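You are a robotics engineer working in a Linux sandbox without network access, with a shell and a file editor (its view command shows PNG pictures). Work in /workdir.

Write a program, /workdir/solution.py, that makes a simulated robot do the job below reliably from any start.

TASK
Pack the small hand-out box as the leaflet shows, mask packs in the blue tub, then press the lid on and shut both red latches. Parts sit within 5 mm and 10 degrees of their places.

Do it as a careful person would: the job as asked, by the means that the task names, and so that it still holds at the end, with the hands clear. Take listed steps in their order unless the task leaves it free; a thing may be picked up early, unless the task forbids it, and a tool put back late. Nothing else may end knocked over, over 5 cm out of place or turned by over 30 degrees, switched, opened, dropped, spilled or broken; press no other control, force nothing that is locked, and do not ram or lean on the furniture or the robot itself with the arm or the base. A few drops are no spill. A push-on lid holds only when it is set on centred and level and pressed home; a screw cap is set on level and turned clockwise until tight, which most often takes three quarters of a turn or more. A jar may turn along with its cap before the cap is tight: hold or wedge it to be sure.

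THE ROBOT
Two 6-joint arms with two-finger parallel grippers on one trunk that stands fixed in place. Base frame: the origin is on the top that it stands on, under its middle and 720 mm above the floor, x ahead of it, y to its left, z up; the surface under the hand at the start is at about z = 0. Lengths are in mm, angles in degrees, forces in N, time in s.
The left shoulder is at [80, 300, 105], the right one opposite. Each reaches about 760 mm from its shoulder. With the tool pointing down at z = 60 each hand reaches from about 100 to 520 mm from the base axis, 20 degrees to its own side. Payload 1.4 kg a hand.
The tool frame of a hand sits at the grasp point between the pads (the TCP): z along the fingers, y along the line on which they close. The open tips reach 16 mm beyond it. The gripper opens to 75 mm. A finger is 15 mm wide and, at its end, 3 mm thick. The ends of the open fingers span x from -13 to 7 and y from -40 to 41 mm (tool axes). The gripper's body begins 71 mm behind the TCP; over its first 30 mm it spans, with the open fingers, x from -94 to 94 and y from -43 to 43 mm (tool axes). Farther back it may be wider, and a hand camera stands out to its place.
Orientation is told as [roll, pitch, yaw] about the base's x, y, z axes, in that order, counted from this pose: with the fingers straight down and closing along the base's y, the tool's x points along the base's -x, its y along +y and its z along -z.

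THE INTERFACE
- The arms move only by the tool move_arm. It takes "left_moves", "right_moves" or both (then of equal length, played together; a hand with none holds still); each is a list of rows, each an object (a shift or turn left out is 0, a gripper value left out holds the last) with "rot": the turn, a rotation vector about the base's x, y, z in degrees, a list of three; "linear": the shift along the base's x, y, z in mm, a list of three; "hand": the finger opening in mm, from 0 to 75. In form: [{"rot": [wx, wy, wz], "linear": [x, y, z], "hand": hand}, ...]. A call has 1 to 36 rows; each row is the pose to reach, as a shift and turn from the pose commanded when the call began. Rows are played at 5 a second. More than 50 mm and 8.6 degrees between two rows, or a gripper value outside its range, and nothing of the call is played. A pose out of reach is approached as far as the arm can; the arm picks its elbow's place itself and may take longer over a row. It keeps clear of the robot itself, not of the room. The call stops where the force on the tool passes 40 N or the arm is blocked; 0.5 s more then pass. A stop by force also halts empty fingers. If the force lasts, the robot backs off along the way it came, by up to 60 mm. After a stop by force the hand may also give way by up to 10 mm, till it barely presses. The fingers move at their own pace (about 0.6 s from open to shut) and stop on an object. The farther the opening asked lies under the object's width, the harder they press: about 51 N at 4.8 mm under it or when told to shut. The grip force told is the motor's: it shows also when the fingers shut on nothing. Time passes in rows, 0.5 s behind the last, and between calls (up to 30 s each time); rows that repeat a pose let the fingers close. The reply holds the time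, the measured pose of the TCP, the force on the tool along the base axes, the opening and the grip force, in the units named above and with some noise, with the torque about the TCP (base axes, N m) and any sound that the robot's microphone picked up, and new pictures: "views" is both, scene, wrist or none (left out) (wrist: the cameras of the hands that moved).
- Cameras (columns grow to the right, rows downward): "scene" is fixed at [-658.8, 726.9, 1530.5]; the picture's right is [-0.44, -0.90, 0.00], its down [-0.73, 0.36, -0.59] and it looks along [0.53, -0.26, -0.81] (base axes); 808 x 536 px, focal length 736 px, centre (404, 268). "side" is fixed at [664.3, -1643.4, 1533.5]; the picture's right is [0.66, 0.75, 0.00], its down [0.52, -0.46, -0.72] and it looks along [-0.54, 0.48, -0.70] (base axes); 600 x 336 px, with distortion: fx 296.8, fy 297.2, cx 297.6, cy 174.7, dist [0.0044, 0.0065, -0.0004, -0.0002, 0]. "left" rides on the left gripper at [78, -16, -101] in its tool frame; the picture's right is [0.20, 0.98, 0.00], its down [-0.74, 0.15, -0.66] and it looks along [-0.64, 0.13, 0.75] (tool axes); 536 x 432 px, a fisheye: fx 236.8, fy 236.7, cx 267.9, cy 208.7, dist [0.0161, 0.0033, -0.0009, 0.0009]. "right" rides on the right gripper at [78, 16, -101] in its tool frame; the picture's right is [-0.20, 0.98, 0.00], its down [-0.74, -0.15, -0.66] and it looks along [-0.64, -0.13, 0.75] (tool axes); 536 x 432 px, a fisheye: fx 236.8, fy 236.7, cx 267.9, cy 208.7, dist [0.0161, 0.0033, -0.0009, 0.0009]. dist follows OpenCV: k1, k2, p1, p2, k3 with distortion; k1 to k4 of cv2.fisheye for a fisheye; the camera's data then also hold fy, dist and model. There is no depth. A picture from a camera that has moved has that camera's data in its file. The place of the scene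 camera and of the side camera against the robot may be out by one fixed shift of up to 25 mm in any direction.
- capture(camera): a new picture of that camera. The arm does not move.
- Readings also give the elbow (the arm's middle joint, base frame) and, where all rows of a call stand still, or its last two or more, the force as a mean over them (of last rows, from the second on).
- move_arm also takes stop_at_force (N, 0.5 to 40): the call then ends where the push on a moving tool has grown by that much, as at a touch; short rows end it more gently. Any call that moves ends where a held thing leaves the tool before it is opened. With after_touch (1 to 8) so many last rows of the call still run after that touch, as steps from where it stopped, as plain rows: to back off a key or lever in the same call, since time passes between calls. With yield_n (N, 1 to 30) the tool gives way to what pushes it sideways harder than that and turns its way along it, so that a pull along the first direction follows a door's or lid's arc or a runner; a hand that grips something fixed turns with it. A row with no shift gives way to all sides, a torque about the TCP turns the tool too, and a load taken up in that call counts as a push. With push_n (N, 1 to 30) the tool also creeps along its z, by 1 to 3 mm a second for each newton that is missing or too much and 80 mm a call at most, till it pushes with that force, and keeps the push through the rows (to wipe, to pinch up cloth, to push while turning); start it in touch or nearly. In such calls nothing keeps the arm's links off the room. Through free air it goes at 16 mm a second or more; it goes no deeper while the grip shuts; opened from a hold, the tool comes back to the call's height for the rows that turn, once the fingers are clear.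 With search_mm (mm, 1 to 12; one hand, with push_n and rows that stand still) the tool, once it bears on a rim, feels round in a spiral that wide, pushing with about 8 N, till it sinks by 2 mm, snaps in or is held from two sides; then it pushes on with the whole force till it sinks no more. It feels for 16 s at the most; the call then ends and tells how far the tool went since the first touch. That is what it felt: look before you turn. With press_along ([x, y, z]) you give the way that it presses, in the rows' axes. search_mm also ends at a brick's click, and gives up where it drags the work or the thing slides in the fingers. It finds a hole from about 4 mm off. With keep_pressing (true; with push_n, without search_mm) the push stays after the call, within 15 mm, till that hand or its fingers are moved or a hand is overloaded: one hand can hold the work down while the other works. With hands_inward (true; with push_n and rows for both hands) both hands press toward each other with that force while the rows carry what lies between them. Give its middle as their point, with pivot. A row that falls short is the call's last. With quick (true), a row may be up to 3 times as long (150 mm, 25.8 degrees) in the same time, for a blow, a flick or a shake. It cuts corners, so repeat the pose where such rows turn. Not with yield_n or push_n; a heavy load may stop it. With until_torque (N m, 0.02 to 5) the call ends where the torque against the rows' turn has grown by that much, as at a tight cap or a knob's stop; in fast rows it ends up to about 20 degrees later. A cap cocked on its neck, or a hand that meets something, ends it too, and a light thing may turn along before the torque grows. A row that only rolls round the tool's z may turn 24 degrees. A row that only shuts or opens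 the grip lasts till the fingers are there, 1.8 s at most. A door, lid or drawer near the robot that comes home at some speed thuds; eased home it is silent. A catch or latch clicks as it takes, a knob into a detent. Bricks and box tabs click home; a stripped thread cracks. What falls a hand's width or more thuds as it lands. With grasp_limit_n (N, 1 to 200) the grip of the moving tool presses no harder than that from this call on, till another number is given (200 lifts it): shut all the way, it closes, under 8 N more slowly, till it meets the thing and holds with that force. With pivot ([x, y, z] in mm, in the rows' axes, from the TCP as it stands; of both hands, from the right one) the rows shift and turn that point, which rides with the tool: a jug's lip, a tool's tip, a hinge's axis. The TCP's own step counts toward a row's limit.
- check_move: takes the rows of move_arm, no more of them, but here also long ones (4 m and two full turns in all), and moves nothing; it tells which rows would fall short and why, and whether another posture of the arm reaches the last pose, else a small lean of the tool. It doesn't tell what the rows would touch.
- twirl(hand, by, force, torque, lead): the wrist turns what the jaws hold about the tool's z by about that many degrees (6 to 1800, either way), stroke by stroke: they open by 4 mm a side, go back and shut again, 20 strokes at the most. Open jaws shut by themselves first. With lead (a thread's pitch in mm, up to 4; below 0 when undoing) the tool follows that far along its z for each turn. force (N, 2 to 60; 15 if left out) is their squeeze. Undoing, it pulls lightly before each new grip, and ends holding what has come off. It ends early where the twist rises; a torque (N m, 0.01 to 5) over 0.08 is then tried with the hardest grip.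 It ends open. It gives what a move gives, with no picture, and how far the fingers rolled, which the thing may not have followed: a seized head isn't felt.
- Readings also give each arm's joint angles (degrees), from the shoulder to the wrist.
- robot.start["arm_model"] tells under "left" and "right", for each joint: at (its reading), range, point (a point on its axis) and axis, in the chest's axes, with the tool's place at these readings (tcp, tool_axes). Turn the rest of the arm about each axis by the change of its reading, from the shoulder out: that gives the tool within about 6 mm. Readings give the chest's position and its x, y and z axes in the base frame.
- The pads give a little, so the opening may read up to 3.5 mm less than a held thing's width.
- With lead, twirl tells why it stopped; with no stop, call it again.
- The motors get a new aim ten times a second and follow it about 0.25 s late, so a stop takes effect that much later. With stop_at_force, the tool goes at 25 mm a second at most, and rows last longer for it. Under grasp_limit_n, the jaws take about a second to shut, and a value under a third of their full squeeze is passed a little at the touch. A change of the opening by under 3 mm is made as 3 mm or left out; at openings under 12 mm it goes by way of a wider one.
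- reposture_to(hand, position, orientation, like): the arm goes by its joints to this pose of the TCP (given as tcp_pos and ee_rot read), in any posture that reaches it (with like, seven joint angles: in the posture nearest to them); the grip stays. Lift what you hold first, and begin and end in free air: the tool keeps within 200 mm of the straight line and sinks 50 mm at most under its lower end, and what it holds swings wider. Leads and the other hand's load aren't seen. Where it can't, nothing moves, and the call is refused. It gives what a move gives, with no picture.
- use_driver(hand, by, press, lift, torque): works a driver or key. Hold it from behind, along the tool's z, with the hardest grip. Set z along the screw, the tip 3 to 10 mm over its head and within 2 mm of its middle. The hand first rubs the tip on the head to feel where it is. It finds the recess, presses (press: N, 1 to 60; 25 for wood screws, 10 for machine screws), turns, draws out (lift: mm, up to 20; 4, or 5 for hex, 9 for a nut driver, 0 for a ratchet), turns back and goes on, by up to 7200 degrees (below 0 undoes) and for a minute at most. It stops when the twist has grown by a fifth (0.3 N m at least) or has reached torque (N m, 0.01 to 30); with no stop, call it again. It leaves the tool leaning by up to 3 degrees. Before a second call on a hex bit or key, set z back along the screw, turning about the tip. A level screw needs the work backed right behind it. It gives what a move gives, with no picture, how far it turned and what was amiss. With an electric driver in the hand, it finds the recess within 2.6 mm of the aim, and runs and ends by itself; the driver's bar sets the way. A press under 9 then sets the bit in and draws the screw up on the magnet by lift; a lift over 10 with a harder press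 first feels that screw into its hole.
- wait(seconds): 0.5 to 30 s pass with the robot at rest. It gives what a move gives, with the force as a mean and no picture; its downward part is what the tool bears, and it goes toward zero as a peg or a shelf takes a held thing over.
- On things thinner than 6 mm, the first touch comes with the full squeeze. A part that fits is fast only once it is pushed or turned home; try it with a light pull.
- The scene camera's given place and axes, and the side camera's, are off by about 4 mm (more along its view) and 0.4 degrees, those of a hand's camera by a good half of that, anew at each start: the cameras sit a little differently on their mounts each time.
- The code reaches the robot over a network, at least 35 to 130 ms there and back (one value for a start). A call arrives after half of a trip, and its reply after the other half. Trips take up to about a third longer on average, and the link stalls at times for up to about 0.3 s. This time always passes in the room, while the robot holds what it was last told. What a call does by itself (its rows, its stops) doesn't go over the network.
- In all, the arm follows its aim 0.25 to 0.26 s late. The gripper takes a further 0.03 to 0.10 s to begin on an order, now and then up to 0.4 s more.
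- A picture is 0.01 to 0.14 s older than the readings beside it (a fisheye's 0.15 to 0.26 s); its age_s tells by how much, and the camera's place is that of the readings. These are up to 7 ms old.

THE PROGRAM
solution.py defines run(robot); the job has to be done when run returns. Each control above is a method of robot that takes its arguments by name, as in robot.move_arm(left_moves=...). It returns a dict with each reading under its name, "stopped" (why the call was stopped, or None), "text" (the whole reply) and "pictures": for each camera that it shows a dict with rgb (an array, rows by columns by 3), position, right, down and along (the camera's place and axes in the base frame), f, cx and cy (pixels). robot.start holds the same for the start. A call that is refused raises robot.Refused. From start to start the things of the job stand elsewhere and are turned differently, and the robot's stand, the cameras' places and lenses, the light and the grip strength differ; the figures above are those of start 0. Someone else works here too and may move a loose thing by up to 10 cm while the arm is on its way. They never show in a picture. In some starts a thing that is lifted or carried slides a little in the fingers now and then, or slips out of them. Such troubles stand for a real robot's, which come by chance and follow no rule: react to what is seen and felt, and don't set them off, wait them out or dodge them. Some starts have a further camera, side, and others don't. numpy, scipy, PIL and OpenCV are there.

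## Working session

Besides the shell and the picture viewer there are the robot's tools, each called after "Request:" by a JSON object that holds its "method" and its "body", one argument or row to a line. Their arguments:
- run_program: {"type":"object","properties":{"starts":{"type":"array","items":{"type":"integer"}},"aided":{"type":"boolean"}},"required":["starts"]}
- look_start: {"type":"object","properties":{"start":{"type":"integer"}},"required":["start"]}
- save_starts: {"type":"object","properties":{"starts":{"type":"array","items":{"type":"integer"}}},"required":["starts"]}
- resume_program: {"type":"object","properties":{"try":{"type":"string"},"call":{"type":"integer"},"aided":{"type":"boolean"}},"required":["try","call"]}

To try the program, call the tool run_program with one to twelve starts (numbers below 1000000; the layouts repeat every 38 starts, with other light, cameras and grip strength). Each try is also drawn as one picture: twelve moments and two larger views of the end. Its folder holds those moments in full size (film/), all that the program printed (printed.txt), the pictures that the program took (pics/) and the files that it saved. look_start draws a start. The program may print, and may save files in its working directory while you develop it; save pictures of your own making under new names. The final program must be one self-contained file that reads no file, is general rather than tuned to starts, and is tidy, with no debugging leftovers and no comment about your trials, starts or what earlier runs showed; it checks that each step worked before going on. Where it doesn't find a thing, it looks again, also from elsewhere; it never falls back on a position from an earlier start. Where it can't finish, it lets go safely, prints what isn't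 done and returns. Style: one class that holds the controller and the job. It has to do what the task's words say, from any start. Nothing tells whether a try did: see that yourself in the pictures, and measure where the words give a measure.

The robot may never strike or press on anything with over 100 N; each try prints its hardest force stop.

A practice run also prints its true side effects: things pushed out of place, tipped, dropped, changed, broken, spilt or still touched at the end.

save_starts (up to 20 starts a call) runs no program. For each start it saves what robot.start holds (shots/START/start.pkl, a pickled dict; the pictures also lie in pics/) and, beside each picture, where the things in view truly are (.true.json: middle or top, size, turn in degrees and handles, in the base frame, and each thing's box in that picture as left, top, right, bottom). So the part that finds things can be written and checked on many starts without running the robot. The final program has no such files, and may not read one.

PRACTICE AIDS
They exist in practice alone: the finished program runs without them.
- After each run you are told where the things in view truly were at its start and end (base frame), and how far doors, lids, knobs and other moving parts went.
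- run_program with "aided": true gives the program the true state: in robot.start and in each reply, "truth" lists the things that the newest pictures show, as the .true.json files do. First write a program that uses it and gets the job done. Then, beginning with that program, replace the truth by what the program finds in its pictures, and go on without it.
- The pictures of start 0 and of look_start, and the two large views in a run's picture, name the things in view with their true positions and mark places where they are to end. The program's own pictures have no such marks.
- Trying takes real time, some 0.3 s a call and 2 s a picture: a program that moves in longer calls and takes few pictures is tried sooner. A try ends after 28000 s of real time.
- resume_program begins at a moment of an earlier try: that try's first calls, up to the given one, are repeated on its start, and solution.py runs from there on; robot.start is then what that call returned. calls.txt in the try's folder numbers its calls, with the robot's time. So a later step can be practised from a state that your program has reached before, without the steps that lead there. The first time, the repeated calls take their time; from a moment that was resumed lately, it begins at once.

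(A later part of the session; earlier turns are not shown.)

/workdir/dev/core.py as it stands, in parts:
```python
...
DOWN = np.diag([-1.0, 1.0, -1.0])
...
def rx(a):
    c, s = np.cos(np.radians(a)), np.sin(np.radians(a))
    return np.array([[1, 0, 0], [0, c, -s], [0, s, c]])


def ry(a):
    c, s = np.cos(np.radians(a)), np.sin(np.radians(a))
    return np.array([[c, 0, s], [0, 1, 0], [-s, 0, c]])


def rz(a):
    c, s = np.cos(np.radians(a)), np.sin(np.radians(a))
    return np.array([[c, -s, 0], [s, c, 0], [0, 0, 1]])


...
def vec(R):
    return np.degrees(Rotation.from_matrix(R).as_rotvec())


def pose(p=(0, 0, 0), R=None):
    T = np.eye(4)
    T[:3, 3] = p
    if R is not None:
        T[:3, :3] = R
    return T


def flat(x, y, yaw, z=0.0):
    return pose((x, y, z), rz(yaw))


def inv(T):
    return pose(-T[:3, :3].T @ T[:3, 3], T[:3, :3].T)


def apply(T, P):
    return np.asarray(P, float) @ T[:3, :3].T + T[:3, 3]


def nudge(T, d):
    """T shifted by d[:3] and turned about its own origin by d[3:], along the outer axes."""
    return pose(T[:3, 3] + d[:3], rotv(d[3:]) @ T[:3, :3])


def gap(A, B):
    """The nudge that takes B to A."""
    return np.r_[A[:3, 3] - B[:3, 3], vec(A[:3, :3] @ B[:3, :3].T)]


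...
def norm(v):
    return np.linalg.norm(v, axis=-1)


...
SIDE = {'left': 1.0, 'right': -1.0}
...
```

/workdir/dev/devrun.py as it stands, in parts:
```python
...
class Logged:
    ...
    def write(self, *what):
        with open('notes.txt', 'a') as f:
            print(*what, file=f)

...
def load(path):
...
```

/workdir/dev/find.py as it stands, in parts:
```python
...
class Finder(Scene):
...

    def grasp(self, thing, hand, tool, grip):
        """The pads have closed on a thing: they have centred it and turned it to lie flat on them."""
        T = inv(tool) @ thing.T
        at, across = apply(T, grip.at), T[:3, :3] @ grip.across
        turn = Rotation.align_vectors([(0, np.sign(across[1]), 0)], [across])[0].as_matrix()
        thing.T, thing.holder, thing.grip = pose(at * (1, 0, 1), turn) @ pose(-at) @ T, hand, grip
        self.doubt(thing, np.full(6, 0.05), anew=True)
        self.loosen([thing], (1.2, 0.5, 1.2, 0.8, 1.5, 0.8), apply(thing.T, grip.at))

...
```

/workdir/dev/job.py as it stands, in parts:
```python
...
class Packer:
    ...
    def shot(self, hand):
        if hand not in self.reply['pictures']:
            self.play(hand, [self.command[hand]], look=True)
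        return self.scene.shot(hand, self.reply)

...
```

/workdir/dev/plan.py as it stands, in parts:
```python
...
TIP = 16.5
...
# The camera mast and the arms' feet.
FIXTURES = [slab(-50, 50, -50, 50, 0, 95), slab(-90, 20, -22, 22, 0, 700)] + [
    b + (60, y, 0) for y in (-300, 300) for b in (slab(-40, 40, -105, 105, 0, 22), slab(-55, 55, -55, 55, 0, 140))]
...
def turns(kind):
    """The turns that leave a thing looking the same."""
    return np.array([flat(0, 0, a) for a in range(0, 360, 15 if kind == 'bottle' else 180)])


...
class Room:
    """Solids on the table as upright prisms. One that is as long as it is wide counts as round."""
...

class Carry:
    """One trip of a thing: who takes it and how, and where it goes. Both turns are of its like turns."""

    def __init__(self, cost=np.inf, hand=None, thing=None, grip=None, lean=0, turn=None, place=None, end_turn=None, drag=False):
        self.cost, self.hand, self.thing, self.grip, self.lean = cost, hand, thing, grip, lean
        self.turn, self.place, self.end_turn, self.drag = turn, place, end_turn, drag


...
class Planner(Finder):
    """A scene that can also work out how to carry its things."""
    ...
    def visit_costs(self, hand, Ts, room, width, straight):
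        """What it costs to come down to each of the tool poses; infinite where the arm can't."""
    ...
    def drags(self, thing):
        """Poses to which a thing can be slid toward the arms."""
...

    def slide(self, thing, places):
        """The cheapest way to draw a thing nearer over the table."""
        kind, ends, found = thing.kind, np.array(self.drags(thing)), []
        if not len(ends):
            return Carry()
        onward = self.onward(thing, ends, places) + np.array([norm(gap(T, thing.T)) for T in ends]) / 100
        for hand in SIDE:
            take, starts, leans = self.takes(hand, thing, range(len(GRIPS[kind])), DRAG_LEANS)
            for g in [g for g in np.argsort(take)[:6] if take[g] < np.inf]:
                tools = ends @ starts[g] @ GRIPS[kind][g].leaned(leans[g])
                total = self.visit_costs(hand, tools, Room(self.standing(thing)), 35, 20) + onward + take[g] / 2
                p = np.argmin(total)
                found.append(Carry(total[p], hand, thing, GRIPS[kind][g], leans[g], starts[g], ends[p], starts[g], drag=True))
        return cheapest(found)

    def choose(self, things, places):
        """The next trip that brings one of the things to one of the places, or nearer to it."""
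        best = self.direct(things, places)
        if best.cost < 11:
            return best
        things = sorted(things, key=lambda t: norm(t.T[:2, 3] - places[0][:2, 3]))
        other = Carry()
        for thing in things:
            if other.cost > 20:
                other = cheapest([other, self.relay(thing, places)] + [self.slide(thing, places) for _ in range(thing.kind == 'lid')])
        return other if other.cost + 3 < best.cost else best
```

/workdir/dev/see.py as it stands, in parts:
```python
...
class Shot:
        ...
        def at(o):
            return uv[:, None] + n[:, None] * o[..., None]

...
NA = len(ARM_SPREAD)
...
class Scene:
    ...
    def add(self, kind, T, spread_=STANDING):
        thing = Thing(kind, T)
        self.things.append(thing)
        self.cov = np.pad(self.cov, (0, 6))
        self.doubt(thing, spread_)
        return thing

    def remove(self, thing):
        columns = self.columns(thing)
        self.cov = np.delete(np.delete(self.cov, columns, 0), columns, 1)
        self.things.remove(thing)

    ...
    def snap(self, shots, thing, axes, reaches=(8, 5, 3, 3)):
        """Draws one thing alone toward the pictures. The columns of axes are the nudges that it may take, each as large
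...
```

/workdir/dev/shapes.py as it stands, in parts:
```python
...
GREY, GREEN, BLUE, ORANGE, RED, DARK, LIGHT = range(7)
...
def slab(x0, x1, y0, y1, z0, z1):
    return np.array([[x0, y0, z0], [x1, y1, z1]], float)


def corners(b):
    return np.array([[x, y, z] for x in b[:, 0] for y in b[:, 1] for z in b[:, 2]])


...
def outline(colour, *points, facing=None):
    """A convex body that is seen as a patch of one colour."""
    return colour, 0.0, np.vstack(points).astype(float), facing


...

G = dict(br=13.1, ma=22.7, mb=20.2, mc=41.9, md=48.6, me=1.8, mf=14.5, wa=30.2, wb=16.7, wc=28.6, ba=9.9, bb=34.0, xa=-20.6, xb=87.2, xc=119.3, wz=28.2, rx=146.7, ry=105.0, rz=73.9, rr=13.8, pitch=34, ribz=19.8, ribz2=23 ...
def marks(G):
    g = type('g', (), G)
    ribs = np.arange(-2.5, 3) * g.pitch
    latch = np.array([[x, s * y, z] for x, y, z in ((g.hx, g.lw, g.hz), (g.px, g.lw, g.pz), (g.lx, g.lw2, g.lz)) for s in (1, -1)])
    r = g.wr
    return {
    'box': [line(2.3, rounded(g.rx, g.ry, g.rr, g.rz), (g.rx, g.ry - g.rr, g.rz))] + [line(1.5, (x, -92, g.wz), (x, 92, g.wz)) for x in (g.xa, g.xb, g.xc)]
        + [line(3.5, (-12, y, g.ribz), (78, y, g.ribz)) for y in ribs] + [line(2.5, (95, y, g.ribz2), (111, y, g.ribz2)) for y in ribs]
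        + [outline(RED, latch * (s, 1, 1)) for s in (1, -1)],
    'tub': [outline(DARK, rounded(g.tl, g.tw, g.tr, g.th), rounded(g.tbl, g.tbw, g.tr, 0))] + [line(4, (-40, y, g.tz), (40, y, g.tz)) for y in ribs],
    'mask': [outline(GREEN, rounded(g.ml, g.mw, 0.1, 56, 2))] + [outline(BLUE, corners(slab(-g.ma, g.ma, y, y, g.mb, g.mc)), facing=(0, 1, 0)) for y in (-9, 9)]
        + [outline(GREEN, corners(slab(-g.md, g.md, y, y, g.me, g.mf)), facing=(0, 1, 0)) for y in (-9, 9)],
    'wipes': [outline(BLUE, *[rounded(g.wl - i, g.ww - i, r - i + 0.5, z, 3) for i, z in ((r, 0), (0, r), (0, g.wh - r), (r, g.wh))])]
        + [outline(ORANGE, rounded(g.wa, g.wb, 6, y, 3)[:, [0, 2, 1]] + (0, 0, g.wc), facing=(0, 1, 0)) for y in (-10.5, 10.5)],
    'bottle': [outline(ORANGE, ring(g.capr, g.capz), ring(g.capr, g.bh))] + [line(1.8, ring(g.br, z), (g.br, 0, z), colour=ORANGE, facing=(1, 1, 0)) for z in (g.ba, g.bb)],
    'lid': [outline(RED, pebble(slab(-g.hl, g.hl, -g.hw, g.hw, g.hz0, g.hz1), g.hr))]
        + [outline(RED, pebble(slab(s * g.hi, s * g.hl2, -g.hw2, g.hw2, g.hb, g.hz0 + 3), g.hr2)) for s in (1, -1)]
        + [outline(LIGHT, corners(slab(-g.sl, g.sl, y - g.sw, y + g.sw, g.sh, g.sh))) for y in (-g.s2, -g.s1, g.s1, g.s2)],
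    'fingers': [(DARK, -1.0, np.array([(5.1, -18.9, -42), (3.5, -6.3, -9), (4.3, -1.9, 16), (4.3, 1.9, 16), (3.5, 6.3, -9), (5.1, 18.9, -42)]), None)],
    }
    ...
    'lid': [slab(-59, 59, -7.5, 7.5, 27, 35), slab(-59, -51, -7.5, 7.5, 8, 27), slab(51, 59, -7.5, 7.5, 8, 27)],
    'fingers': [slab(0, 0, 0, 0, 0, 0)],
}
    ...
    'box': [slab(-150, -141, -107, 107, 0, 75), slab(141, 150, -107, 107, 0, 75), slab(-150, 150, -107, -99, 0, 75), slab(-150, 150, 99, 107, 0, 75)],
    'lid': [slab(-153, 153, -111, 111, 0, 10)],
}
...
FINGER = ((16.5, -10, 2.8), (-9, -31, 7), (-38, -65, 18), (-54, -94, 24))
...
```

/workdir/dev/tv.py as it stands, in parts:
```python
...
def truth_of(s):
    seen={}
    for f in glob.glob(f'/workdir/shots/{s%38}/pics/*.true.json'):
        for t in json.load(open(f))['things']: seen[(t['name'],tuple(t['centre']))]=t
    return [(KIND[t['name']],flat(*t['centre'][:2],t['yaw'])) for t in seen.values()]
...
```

View /workdir/v/a.png

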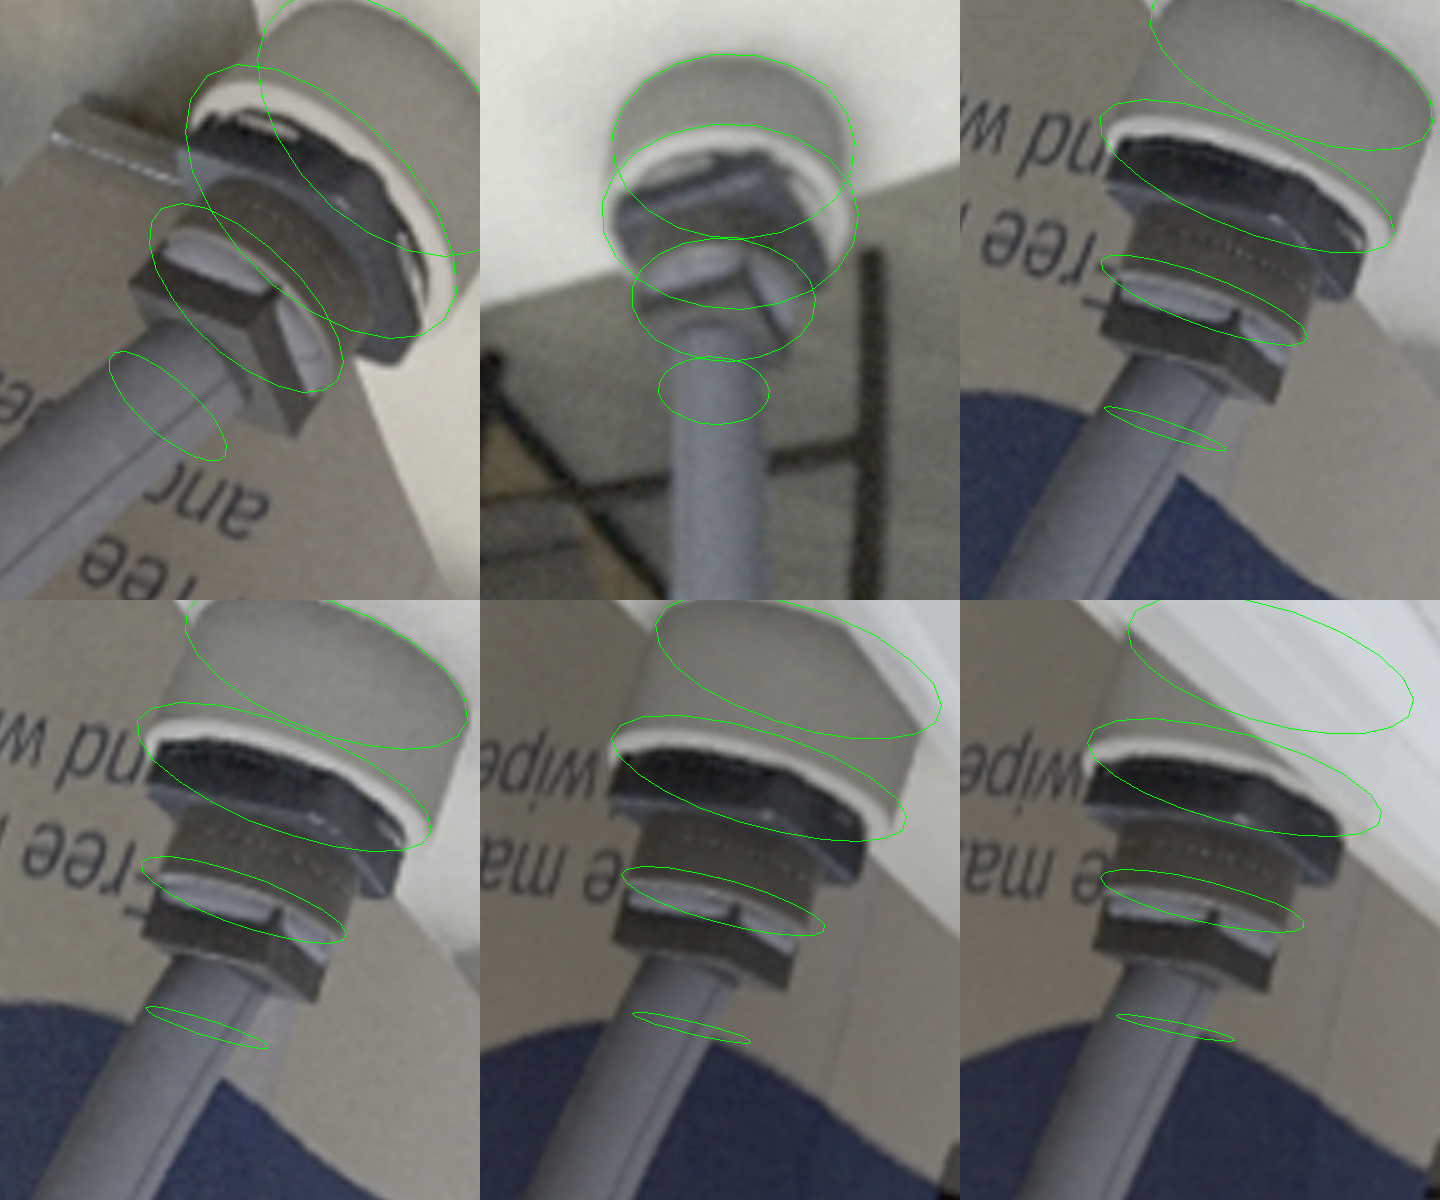

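```bash
cd /workdir/dev; cp -r ../dev /tmp/dev_bak1; python3 - <<'E'
import re
def sub(f,a,b,n=1):
    s=open(f).read(); assert s.count(a)>=1,(f,a); assert n!=1 or s.count(a)==1,(f,a,s.count(a)); open(f,'w').write(s.replace(a,b))
sub('shapes.py',"G = dict(br","""# The lid's height on the box, a latch's hinge as told from the lid, and the latch's plate, lip and tab.
SEAT = 70.2
HINGE = pose((163, 0, -17))
LATCH = [slab(-1.5, 27.7, -35, 35, -1.5, 1.5), slab(25.2, 27.7, -33.3, 33.3, 0, 17.8), slab(24.9, 27.4, -21.6, 21.6, -11.2, 0)]
G = dict(br""")
sub('shapes.py',"    'fingers': [(DARK","    'latch': [outline(RED, corners(part)) for part in LATCH],\n    'fingers': [(DARK")
sub('shapes.py',"    'fingers': [slab(0, 0, 0, 0, 0, 0)],","    'latch': LATCH,\n    'fingers': [slab(0, 0, 0, 0, 0, 0)],")
sub('shapes.py',"slab(-153, 153, -111, 111, 0, 10)","slab(-153, 153, -111, 111, 0, 7)")
sub('find.py',"    def grasp(self,",'''    def sight_latch(self, shot, hinge):
        """Where a latch's hinge is, near where it is expected, and the angle that the latch stands at."""
        latch, tried = self.add('latch', hinge), []
        for angle in range(-12, 91, 6):
            latch.T = hinge @ pose(R=ry(-angle))
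            axes = np.kron(np.eye(2), hinge[:3, :3]) * (1.2, 1.2, 1, 0.2, 5, 0.2)
            tried.append((self.snap([shot], latch, axes, (5, 4, 3, 3)), latch.T))
        self.remove(latch)
        T = max(tried, key=lambda found: found[0])[1]
        ahead, _, up = hinge[:3, :3].T @ T[:3, 0]
        shot.tried = [(round(float(e)), round(-gap(inv(hinge) @ T, np.eye(4))[4])) for e, T in tried]  #D
        return pose(T[:3, 3], hinge[:3, :3]), np.degrees(np.arctan2(up, ahead))

    def grasp(self,''')
sub('plan.py',"FIXTURES = [slab(-50, 50, -50, 50, 0, 95), slab(-90, 20, -22, 22, 0, 700)] + [","FIXTURES = [slab(-51, 51, -51, 51, 0, 57), slab(-35, 35, -35, 35, 0, 96), slab(-90, 19, -19, 19, 0, 700)] + [")
sub('plan.py',"class Carry:",'''def behind_latch(R, angle):
    """Where closed fingers, held as R, bear on a latch from outside when it stands at an angle; told from its hinge."""
    along, _, thick = np.array(FINGER).T
    front, side, _ = np.round(-R[0])
    x, y, z = R @ np.array([np.full(4, 7.5 * front), side * thick, along])
    points = np.vstack([corners(part) for part in LATCH]) @ ry(angle)
    tab = points[-2, 2]
    height = tab - np.interp(angle, (-12, 90), (11, 6)) - z[0]
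    points = points[points[:, 2] > height + z[0]]
    return pose((np.max(points[:, 0] - np.interp(points[:, 2] - height, z, x)), -np.interp(tab - height, z, y), height), R)


def on_latch(R, angle):
    """Where closed fingers, held as R, stand on a latch's lip; told from its hinge."""
    tip = corners(slab(-10, 7.5, -2.8, 2.8, TIP, TIP)) @ R.T
    lowest = np.average(tip, 0, np.exp(-tip[:, 2]))
    return pose(ry(-angle) @ (27.7, 0, 11.5) - lowest, R)


def attitudes(tilts, spins):
    """Ways to hold the hand at a latch: tilted to point inward, leaning along the hinge, and spun."""
    return [(tilt, lean, ry(tilt) @ rx(lean) @ rz(spin) @ DOWN) for tilt in tilts for lean in range(-45, 46, 15) for spin in spins]


class Carry:''')
sub('plan.py','''    def slide(self, thing, places):
        """The cheapest way to draw a thing nearer over the table."""
        kind, ends, found = thing.kind, np.array(self.drags(thing)), []
        if not len(ends):
            return Carry()
        onward = self.onward(thing, ends, places) + np.array([norm(gap(T, thing.T)) for T in ends]) / 100
        for hand in SIDE:''','''    def draw_near(self, thing, places):
        """The cheapest way to draw a thing nearer over the table."""
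        ends = np.array(self.drags(thing))
        if not len(ends):
            return Carry()
        return self.slide(thing, ends, self.onward(thing, ends, places) + np.array([norm(gap(T, thing.T)) for T in ends]) / 100)

    def slide(self, thing, ends, onward):
        """The cheapest way to slide a thing to one of the ends, each with its onward cost."""
        kind, found = thing.kind, []
        for hand in SIDE:''')
sub('plan.py',"[self.slide(thing, places) for","[self.draw_near(thing, places) for")
open('plan.py','a').write('''
    def latching(self, hinge):
        """What it costs to shut a latch, with the hand and its attitudes to swing the latch up and to press it home."""
        room, found = Room([]), []
        swings, presses = attitudes(range(5, 41, 7), (0, 90, -90)), attitudes(range(-16, 25, 8), (0, 90, -90, 180))
        arcs = hinge @ np.array([[pose((8, 0, 0)) @ behind_latch(R, -12), behind_latch(R, 35), behind_latch(R, 85)] for _, _, R in swings])
        lips = hinge @ np.array([on_latch(R, 82) for _, _, R in presses])
        for hand in SIDE:
            swing = self.visit_costs(hand, arcs, room, 0, 15).max(1) + [((tilt - 30) / 14) ** 2 + (lean / 30) ** 2 for tilt, lean, _ in swings]
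            press = self.visit_costs(hand, lips, room, 0, 15) + [((tilt - 10) / 12) ** 2 + (lean / 16) ** 2 for tilt, lean, _ in presses]
            R = swings[np.argmin(swing)][2]
            press += [norm(vec(R.T @ P)) / 150 for _, _, P in presses]
            found.append((swing.min() + press.min(), hand, R, presses[np.argmin(press)][2]))
        return min(found, key=lambda plan: plan[0])

    def make_room(self, lid):
        """The way to slide the closed box a little, if a latch can't be got at where it stands."""
        def cost(T):
            return sum(self.latching(T @ turn @ HINGE)[0] for turn in turns('lid'))

        if cost(lid.T) < 25:
            return None
        ends = np.array([pose(rz(way)[:, 0] * far) @ lid.T for way in range(-90, 91, 45) for far in (18, 34)])
        carry = self.slide(lid, ends, np.array([cost(T) + norm(gap(T, lid.T)) / 10 for T in ends]))
        return carry if carry.cost < cost(lid.T) else None
''')
E
cat > t18.py <<'E'
from tv import *
from plan import *
import pickle,time
sc=Planner(pickle.load(open('/workdir/shots/0/start.pkl','rb')))
for s in range(38):
    B=[T for k,T in truth_of(s) if k=='box'][0]; sc.things=[]; sc.cov=sc.cov[:2*NA,:2*NA]
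    lid=sc.add('lid',B@flat(0,0,0,SEAT)); out=[]; t=time.time()
    for turn in turns('lid'):
        H=lid.T@turn@HINGE; c,h,R,P=sc.latching(H)
        d=lambda R:'%3.0f/%3.0f%s'%(np.degrees(np.arctan2(-R[0,2],-R[2,2])),np.degrees(np.arcsin(R[1,2])),'f' if R[0,0]<-.7 else 'b' if R[0,0]>.7 else 's')
        out.append('(%4d,%4d) %5.1f %s %s %s'%(*H[:2,3],c,h[0],d(R),d(P)))
    m=sc.make_room(lid)
    print(s,' | '.join(out), m and (round(m.cost,1),m.hand,gap(m.place,lid.T)[:2].round()), '%.1f'%(time.time()-t))
E
python3 t18.py
```

```text
0 ( 232, 371)   2.2 l  26/-15f   8/  0f | ( 237,  46)   1.6 r  33/  0s   8/  0s None 0.2
1 ( 453,  45)   7.8 r  26/ 45s   8/ 30f | ( 142, 146)   3.0 r  26/-15f   8/-15f None 0.2
2 ( 337,-162)   1.7 r  33/  0s   8/  0s | ( 302, 162)   1.6 l  33/  0s   8/  0s None 0.2
3 ( 292,-157)   1.6 r  33/  0s   8/  0s | ( 257, 167)   1.6 l  33/  0s   8/  0s None 0.2
4 ( 214, 176)   2.3 l  33/  0f   8/  0s | ( 281,-142)   1.6 r  33/  0s   8/  0s None 0.3
5 ( 403, -34)   5.6 l  19/-30f  -0/-15f | (  82, -97)   2.8 l  33/ 15f   8/  0f None 0.3
6 ( 310, -50)   1.6 r  33/  0s   8/  0s | ( 293, 274)   1.8 l  33/  0s   8/  0s None 0.3
7 ( 252, 305)   1.8 l  26/  0s   8/  0s | ( 275, -19)   1.6 r  33/  0s   8/  0s None 0.3
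8 ( 292, -51)   1.6 r  33/  0s   8/  0s | ( 309, 273)   1.8 l  26/  0s   8/  0s None 0.2
9 (  75,   6)   inf l   5/-45f  -0/  0s | ( 400,  -4)   5.9 r  26/ 45s  -0/ 15s None 1.6
10 ( 264,  20)   1.6 r  33/  0s   8/  0s | ( 299, 345)   2.1 l  26/-15f   8/  0f None 0.2
11 ( 302, -16)   1.6 r  33/  0s   8/  0s | ( 273, 308)   1.8 l  26/  0s   8/  0s None 0.2
12 ( 323, -48)   1.7 r  33/  0s   8/  0s | ( 266, 272)   1.7 l  33/  0s   8/  0s None 0.2
13 ( 316,  49)   1.8 r  33/  0s  16/  0s | ( 299, 374)   2.0 l  26/-15s   8/  0s None 0.2
14 ( 352, 139)   2.5 l  26/ 15f   8/  0f | ( 352, 465)   2.5 l  26/-15f   8/  0f None 0.2
15 ( 285,   8)   1.6 r  33/  0s   8/  0s | ( 308, 333)   2.0 l  26/-15s   8/  0s None 0.2
16 ( 276, -33)   1.6 r  33/  0s   8/  0s | ( 355, 283)   2.1 l  26/-15s   8/  0s None 0.2
17 ( 308,-169)   1.6 r  33/  0s   8/  0s | ( 359, 151)   1.8 l  33/  0s   8/  0s None 0.2
18 ( 117,-100)   2.5 l  26/  0f   8/  0f | ( 442,-111)   6.6 r  12/ 30s   8/ 15s None 0.2
19 ( 249, -25)   1.6 r  33/  0s   8/  0s | ( 278, 299)   1.9 l  26/  0s   8/  0s None 0.2
20 ( 293,  27)   1.7 r  33/  0s   8/  0s | ( 338, 350)   2.1 l  26/-15f   8/  0f None 0.2
21 ( 340,  37)   1.8 r  33/  0s  16/  0s | ( 340, 363)   2.1 l  26/-15s   8/  0s None 0.2
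22 ( 409, -14)   6.4 l  26/-45s  -0/-15f | (  84, -37)   inf l   5/-45f   8/  0s (np.float64(16.0), 'right', array([  0., -34.])) 1.6
23 ( 296,  54)   1.7 r  33/  0s  16/  0s | ( 296, 380)   2.1 l  26/-15f   8/  0f None 0.2
24 ( 437,  28)   8.1 r  19/ 45s   8/ 30s | ( 116,  79)   2.5 r  26/  0f   8/  0f None 0.2
25 (  92,-102)   2.5 l  33/  0f   8/  0f | ( 417,-119)   5.8 r  19/ 30s   8/ 15s None 0.2
26 ( 273, -87)   1.6 r  33/  0s   8/  0s | ( 346, 229)   2.0 l  26/  0f   8/  0f None 0.2
27 ( 320,  63)   1.8 r  33/  0s  16/  0s | ( 315, 388)   2.1 l  26/-15f   8/  0f None 0.2
28 ( 232, 245)   1.8 l  33/  0s   8/  0s | ( 215, -79)   1.6 r  33/  0s   8/  0s None 0.2
29 ( 254, 252)   1.8 l  33/  0s   8/  0s | ( 265, -72)   1.6 r  33/  0s   8/  0s None 0.2
30 ( 288, -61)   1.6 r  33/  0s   8/  0s | ( 283, 263)   1.8 l  33/  0s   8/  0s None 0.2
31 ( 247, 221)   1.7 l  33/  0s   8/  0s | ( 218,-103)   1.6 r  33/  0s   8/  0s None 0.3
32 ( 263, 296)   1.9 l  26/  0s   8/  0s | ( 246, -28)   1.6 r  33/  0s   8/  0s None 0.3
33 ( 326,  28)   1.7 r  33/  0s  16/  0s | ( 337, 353)   2.1 l  26/-15s   8/  0s None 0.2
34 (  96, -70)   4.5 r  12/  0f   8/  0f | ( 421, -47)   6.7 r  12/ 30s   8/ 15s None 0.2
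35 ( 127, 157)   2.8 l  19/-15s   8/  0s | ( 452, 152)   7.3 l   5/-15s  -0/  0s None 0.2
36 ( 341,-163)   1.7 r  33/  0s   8/  0s | ( 324, 161)   1.6 l  33/  0s   8/  0s None 0.2
37 ( 296, 180)   1.7 l  33/  0s   8/  0s | ( 245,-140)   1.6 r  33/  0s   8/  0s None 0.2
```

```bash
cd /workdir/dev; python3 - <<'E'
def sub(f,a,b,n=1):
    s=open(f).read(); assert s.count(a)>=1,(f,a); assert n!=1 or s.count(a)==1,(f,a,s.count(a)); open(f,'w').write(s.replace(a,b))
s=open('plan.py').read()
a=s.index('def behind_latch'); b=s.index('def on_latch')
s=s[:a]+'''def behind_latch(R, angle):
    """Where closed fingers, held as R, bear on a latch from outside when it stands at an angle; told from its hinge."""
    edges = np.array([[(x, s * thick, z) for z, back, thick in FINGER for x in [(7.5, back)[k]]] for k in (0, 1) for s in (1, -1)]) @ R.T
    points = np.vstack([corners(part) for part in LATCH]) @ ry(angle)
    past = np.interp(angle, (-12, 90), (11, 6))
    inner = edges[np.argsort([np.interp(edges[:, 0, 2].max() + past, edge[:, 2], edge[:, 0]) for edge in edges])[:2]]
    height = points[-2, 2] - past - inner[:, 0, 2].mean()
    out = max(np.max(points[:, 0] - np.interp(points[:, 2] - height, edge[:, 2], edge[:, 0], left=99)) for edge in edges)
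    return pose((out, -np.interp(points[-2, 2] - height, inner[0, :, 2], inner[:, :, 1].mean(0)), height), R)


'''+s[b:]
open('plan.py','w').write(s)
sub('plan.py',"attitudes(range(5, 41, 7), (0, 90, -90))","attitudes(range(5, 41, 7), range(-90, 91, 30))")
E
cat > t19.py <<'E'
from tv import *
from plan import *
import pickle,time
np.set_printoptions(precision=1,suppress=True)
sc=Planner(pickle.load(open('/workdir/shots/0/start.pkl','rb')))
for s in (9,22):
  B=[T for k,T in truth_of(s) if k=='box'][0]
  for d in ((0,0),(15,0),(25,0),(34,0),(24,24),(24,-24),(0,34),(0,-34)):
    out=[]
    for turn in turns('lid'):
        H=pose((*d,0))@B@flat(0,0,0,SEAT)@turn@HINGE; c,h,R,P=sc.latching(H)
        dd=lambda R:'%3.0f/%3.0f %4.1f'%(np.degrees(np.arctan2(-R[0,2],-R[2,2])),np.degrees(np.arcsin(R[1,2])),R[0,0])
        out.append('(%4d,%4d) %5.1f %s %s %s'%(*H[:2,3],c,h[0],dd(R),dd(P)))
    print(s,d,' | '.join(out))
for a in (-12,10,35,60,82,90): print(a,[apply(behind_latch(ry(t)@rx(l)@rz(sp)@DOWN,a),(0,0,16.5)) for t,l,sp in ((33,0,90),(12,0,90),(26,0,0),(26,45,90),(19,30,60))])
E
python3 t19.py
```

```text
9 (0, 0) (  75,   6)   inf l   5/-45 -0.1  -0/  0 -0.0 | ( 400,  -4)   5.6 r  19/ 30 -0.3  -0/ 15 -1.0
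9 (15, 0) (  90,   6)   inf l   5/-45 -0.1   8/  0 -0.0 | ( 415,  -4)   6.1 r  19/ 30 -0.3  -0/ 15 -1.0
9 (25, 0) ( 100,   6)   inf l   5/-45 -0.1   8/  0 -0.0 | ( 425,  -4)   7.2 r  12/ 30 -0.4  -0/ 15 -1.0
9 (34, 0) ( 109,   6)   inf l   5/-45 -0.1   8/  0 -0.0 | ( 434,  -4)   8.3 r  12/ 30 -0.4  -8/ 15 -1.0
9 (24, 24) (  99,  30)   inf l   5/-45 -0.1   8/  0 -0.0 | ( 424,  19)   7.3 l  12/-30 -0.4  -0/-15 -1.0
9 (24, -24) (  99, -17)   inf l   5/-45 -0.1   8/  0 -0.0 | ( 424, -28)   6.7 r  12/ 30 -0.4  -0/ 15 -1.0
9 (0, 34) (  75,  40)   inf l   5/-45 -0.1   8/ 15  1.0 | ( 400,  29)   6.0 r  19/ 30 -0.3  -0/ 15 -1.0
9 (0, -34) (  75, -27)   inf l   5/-45 -0.1  -0/  0 -0.0 | ( 400, -38)   5.6 r  19/ 30 -0.3  -0/ 15 -1.0
22 (0, 0) ( 409, -14)   5.8 l  19/-30 -0.3  -0/-15 -1.0 | (  84, -37)   inf l   5/-45 -0.1   8/  0 -0.0
22 (15, 0) ( 424, -14)   7.5 l  19/-30 -0.3  -8/-15 -1.0 | (  99, -37)   5.5 r  12/-15 -0.8   8/  0 -0.0
22 (25, 0) ( 434, -14)   8.1 l  12/-30 -0.4  -8/-15 -1.0 | ( 109, -37)   5.4 l   5/  0 -0.0   8/  0 -0.0
22 (34, 0) ( 443, -14)   9.2 l  12/-30 -0.4  -8/-15 -1.0 | ( 118, -37)   4.1 l  12/  0 -0.0   8/  0 -0.0
22 (24, 24) ( 433,   9)   7.4 l  12/-30 -0.4  -0/-15 -1.0 | ( 108, -13)   inf l   5/-45 -0.1   8/  0 -0.0
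22 (24, -24) ( 433, -38)   7.9 r  12/ 30  0.1   8/ 15  0.0 | ( 108, -61)   3.0 l  19/  0 -0.5   8/  0 -0.0
22 (0, 34) ( 409,  19)   5.6 l  19/-30 -0.3  -0/-15 -1.0 | (  84,  -3)   inf l   5/-45 -0.1   8/  0 -0.0
22 (0, -34) ( 409, -48)   6.5 r  12/ 30 -0.4   8/ 15  0.0 | (  84, -71)   4.0 l  19/  0 -0.8   8/  0 -1.0
-12 [array([ 22. ,  -6.1, -29.2]), array([ 34.4,  -5.7, -28.2]), array([ 25.8,   0. , -30.9]), array([ 32.5,   8.8, -29.7]), array([ 33.3,  10.9, -25.8])]
10 [array([ 26.9,  -5.7, -17.7]), array([ 31.2,  -5.3, -16.8]), array([ 30.8,   0. , -19.5]), array([ 30.2,   8.2, -18.2]), array([ 34.1,  10.3, -14.3])]
35 [array([27.4, -5.1, -3.7]), array([31.2, -4.8, -2.7]), array([31.4,  0. , -5.4]), array([30.4,  7.5, -4.2]), array([34.3,  9.6, -0.3])]
60 [array([22.5, -4.6,  9.1]), array([25.8, -4.3, 10.1]), array([26.5,  0. ,  7.4]), array([25.3,  6.8,  8.6]), array([29. ,  9. , 12.5])]
82 [array([15.2, -4.1, 17.7]), array([17.3, -3.8, 18.6]), array([19.4,  0. , 15.9]), array([17.2,  6.1, 17.2]), array([20.8,  8.4, 21. ])]
90 [array([12. , -3.9, 19.9]), array([13.8, -3.7, 20.8]), array([16.2,  0. , 18.1]), array([14. ,  5.9, 19.4]), array([17.5,  8.1, 23.2])]
```

```bash
cd /workdir/dev; cat > t19.py <<'E'
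from tv import *
from plan import *
import pickle,time
np.set_printoptions(precision=1,suppress=True)
sc=Planner(pickle.load(open('/workdir/shots/0/start.pkl','rb')))
for s in (9,22):
  B=[T for k,T in truth_of(s) if k=='box'][0]
  for d in ((0,0,15),(0,0,-15),(15,0,10),(15,0,-10),(25,0,10),(25,0,-10),(20,-20,8),(20,20,-8),(20,-20,15),(20,20,-15),(40,0,0),(25,0,15)):
    out=[]
    for turn in turns('lid'):
        H=nudge(B,(*d[:2],0,0,0,d[2]))@flat(0,0,0,SEAT)@turn@HINGE; c,h,R,P=sc.latching(H)
        dd=lambda R:'%3.0f/%3.0f %4.1f'%(np.degrees(np.arctan2(-R[0,2],-R[2,2])),np.degrees(np.arcsin(R[1,2])),R[0,0])
        out.append('(%4d,%4d) %5.1f %s %s %s'%(*H[:2,3],c,h[0],dd(R),dd(P)))
    print(s,d,' | '.join(out))
E
python3 t19.py
```

```text
9 (0, 0, 15) (  79, -35)   inf l   5/-45 -0.1   8/  0 -0.0 | ( 396,  37)   4.1 l  26/-30 -0.7   8/-15 -1.0
9 (0, 0, -15) (  82,  48)   5.4 r  19/  0 -0.8  -0/  0 -0.0 | ( 393, -46)   3.9 r  26/ 30 -0.7   8/ 15 -1.0
9 (15, 0, 10) (  91, -21)   inf l   5/-45 -0.1   8/  0 -0.0 | ( 414,  23)   5.3 l  19/-30 -0.7  -0/-15 -1.0
9 (15, 0, -10) (  93,  34)   5.8 r   5/  0 -0.5   8/  0 -0.0 | ( 412, -32)   4.7 r  26/ 30 -0.3   8/ 15 -1.0
9 (25, 0, 10) ( 101, -21)   inf l   5/-45 -0.1   8/  0 -0.0 | ( 424,  23)   5.6 l  19/-30 -0.3  -0/-15 -1.0
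9 (25, 0, -10) ( 103,  34)   4.0 r  12/  0 -0.5   8/  0 -0.0 | ( 422, -32)   5.1 r  26/ 30 -0.3   8/ 15 -1.0
9 (20, -20, 8) (  95, -36)   6.0 r  12/-15 -0.8   8/  0 -0.0 | ( 420,  -1)   5.8 l  19/-30 -0.3  -0/-15 -1.0
9 (20, 20, -8) (  97,  49)   4.7 l  12/ 15 -1.0   8/  0 -0.0 | ( 418,  -7)   5.3 r  26/ 30 -0.3  -0/ 15 -1.0
9 (20, -20, 15) (  99, -55)   4.1 l  19/  0 -0.8   8/  0 -1.0 | ( 416,  17)   4.9 l  26/-30 -0.3   8/-15 -1.0
9 (20, 20, -15) ( 102,  68)   3.2 l  26/ 30 -0.2   8/  0 -0.0 | ( 413, -26)   4.1 r  26/ 30 -0.7   8/ 15 -1.0
9 (40, 0, 0) ( 115,   6)   inf l   5/-45 -0.1   8/  0 -0.0 | ( 440,  -4)   8.9 r  12/ 30 -0.4  -8/ 15 -1.0
9 (25, 0, 15) ( 104, -35)   4.0 l  12/  0 -0.5   8/  0 -0.0 | ( 421,  37)   4.9 l  26/-30 -0.3   8/-15 -1.0
22 (0, 0, 15) ( 401,  27)   3.8 l  26/-30 -0.9   8/-15 -1.0 | (  92, -79)   3.1 l  19/ 15 -0.9   8/  0 -1.0
22 (0, 0, -15) ( 407, -57)   4.6 r  26/ 30 -0.3   8/ 15 -1.0 | (  86,   5)   inf l   5/-45 -0.1  -0/  0 -0.0
22 (15, 0, 10) ( 420,  13)   4.8 l  26/-30 -0.7   8/-15 -1.0 | ( 103, -65)   2.8 r  26/-30 -0.2   8/  0 -0.0
22 (15, 0, -10) ( 424, -43)   5.7 r  19/ 30 -0.3  -0/ 15 -1.0 | (  99,  -8)   inf l   5/-45 -0.1   8/  0 -0.0
22 (25, 0, 10) ( 430,  13)   5.2 l  26/-30 -0.3  -0/-15 -1.0 | ( 113, -65)   2.8 l  26/  0 -0.9   8/  0 -1.0
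22 (25, 0, -10) ( 434, -43)   6.0 r  19/ 30 -0.3  -0/ 15 -1.0 | ( 109,  -8)   inf l   5/-45 -0.1   8/  0 -0.0
22 (20, -20, 8) ( 426, -12)   5.5 l  26/-30 -0.3  -0/-15 -1.0 | ( 107, -79)   3.1 r  19/-15 -0.1   8/  0 -0.0
22 (20, 20, -8) ( 429, -17)   6.4 r  19/ 30 -0.3  -0/ 15 -1.0 | ( 104,   5)   inf l   5/-45 -0.1   8/  0 -0.0
22 (20, -20, 15) ( 421,   7)   4.2 l  26/-30 -0.7   8/-15 -1.0 | ( 112, -99)   2.5 r  19/-15 -0.5   8/  0 -0.0
22 (20, 20, -15) ( 427, -37)   5.5 r  26/ 30 -0.3  -0/ 15 -1.0 | ( 106,  25)   9.1 l   5/ 45 -1.0   8/  0 -0.0
22 (40, 0, 0) ( 449, -14)   9.4 l  12/-45 -0.1  -8/-15  0.0 | ( 124, -37)   4.0 l  12/  0 -0.0   8/  0 -0.0
22 (25, 0, 15) ( 426,  27)   4.2 l  26/-30 -0.7   8/-15 -1.0 | ( 117, -79)   2.2 r  26/-15 -0.1   8/  0 -0.0
```

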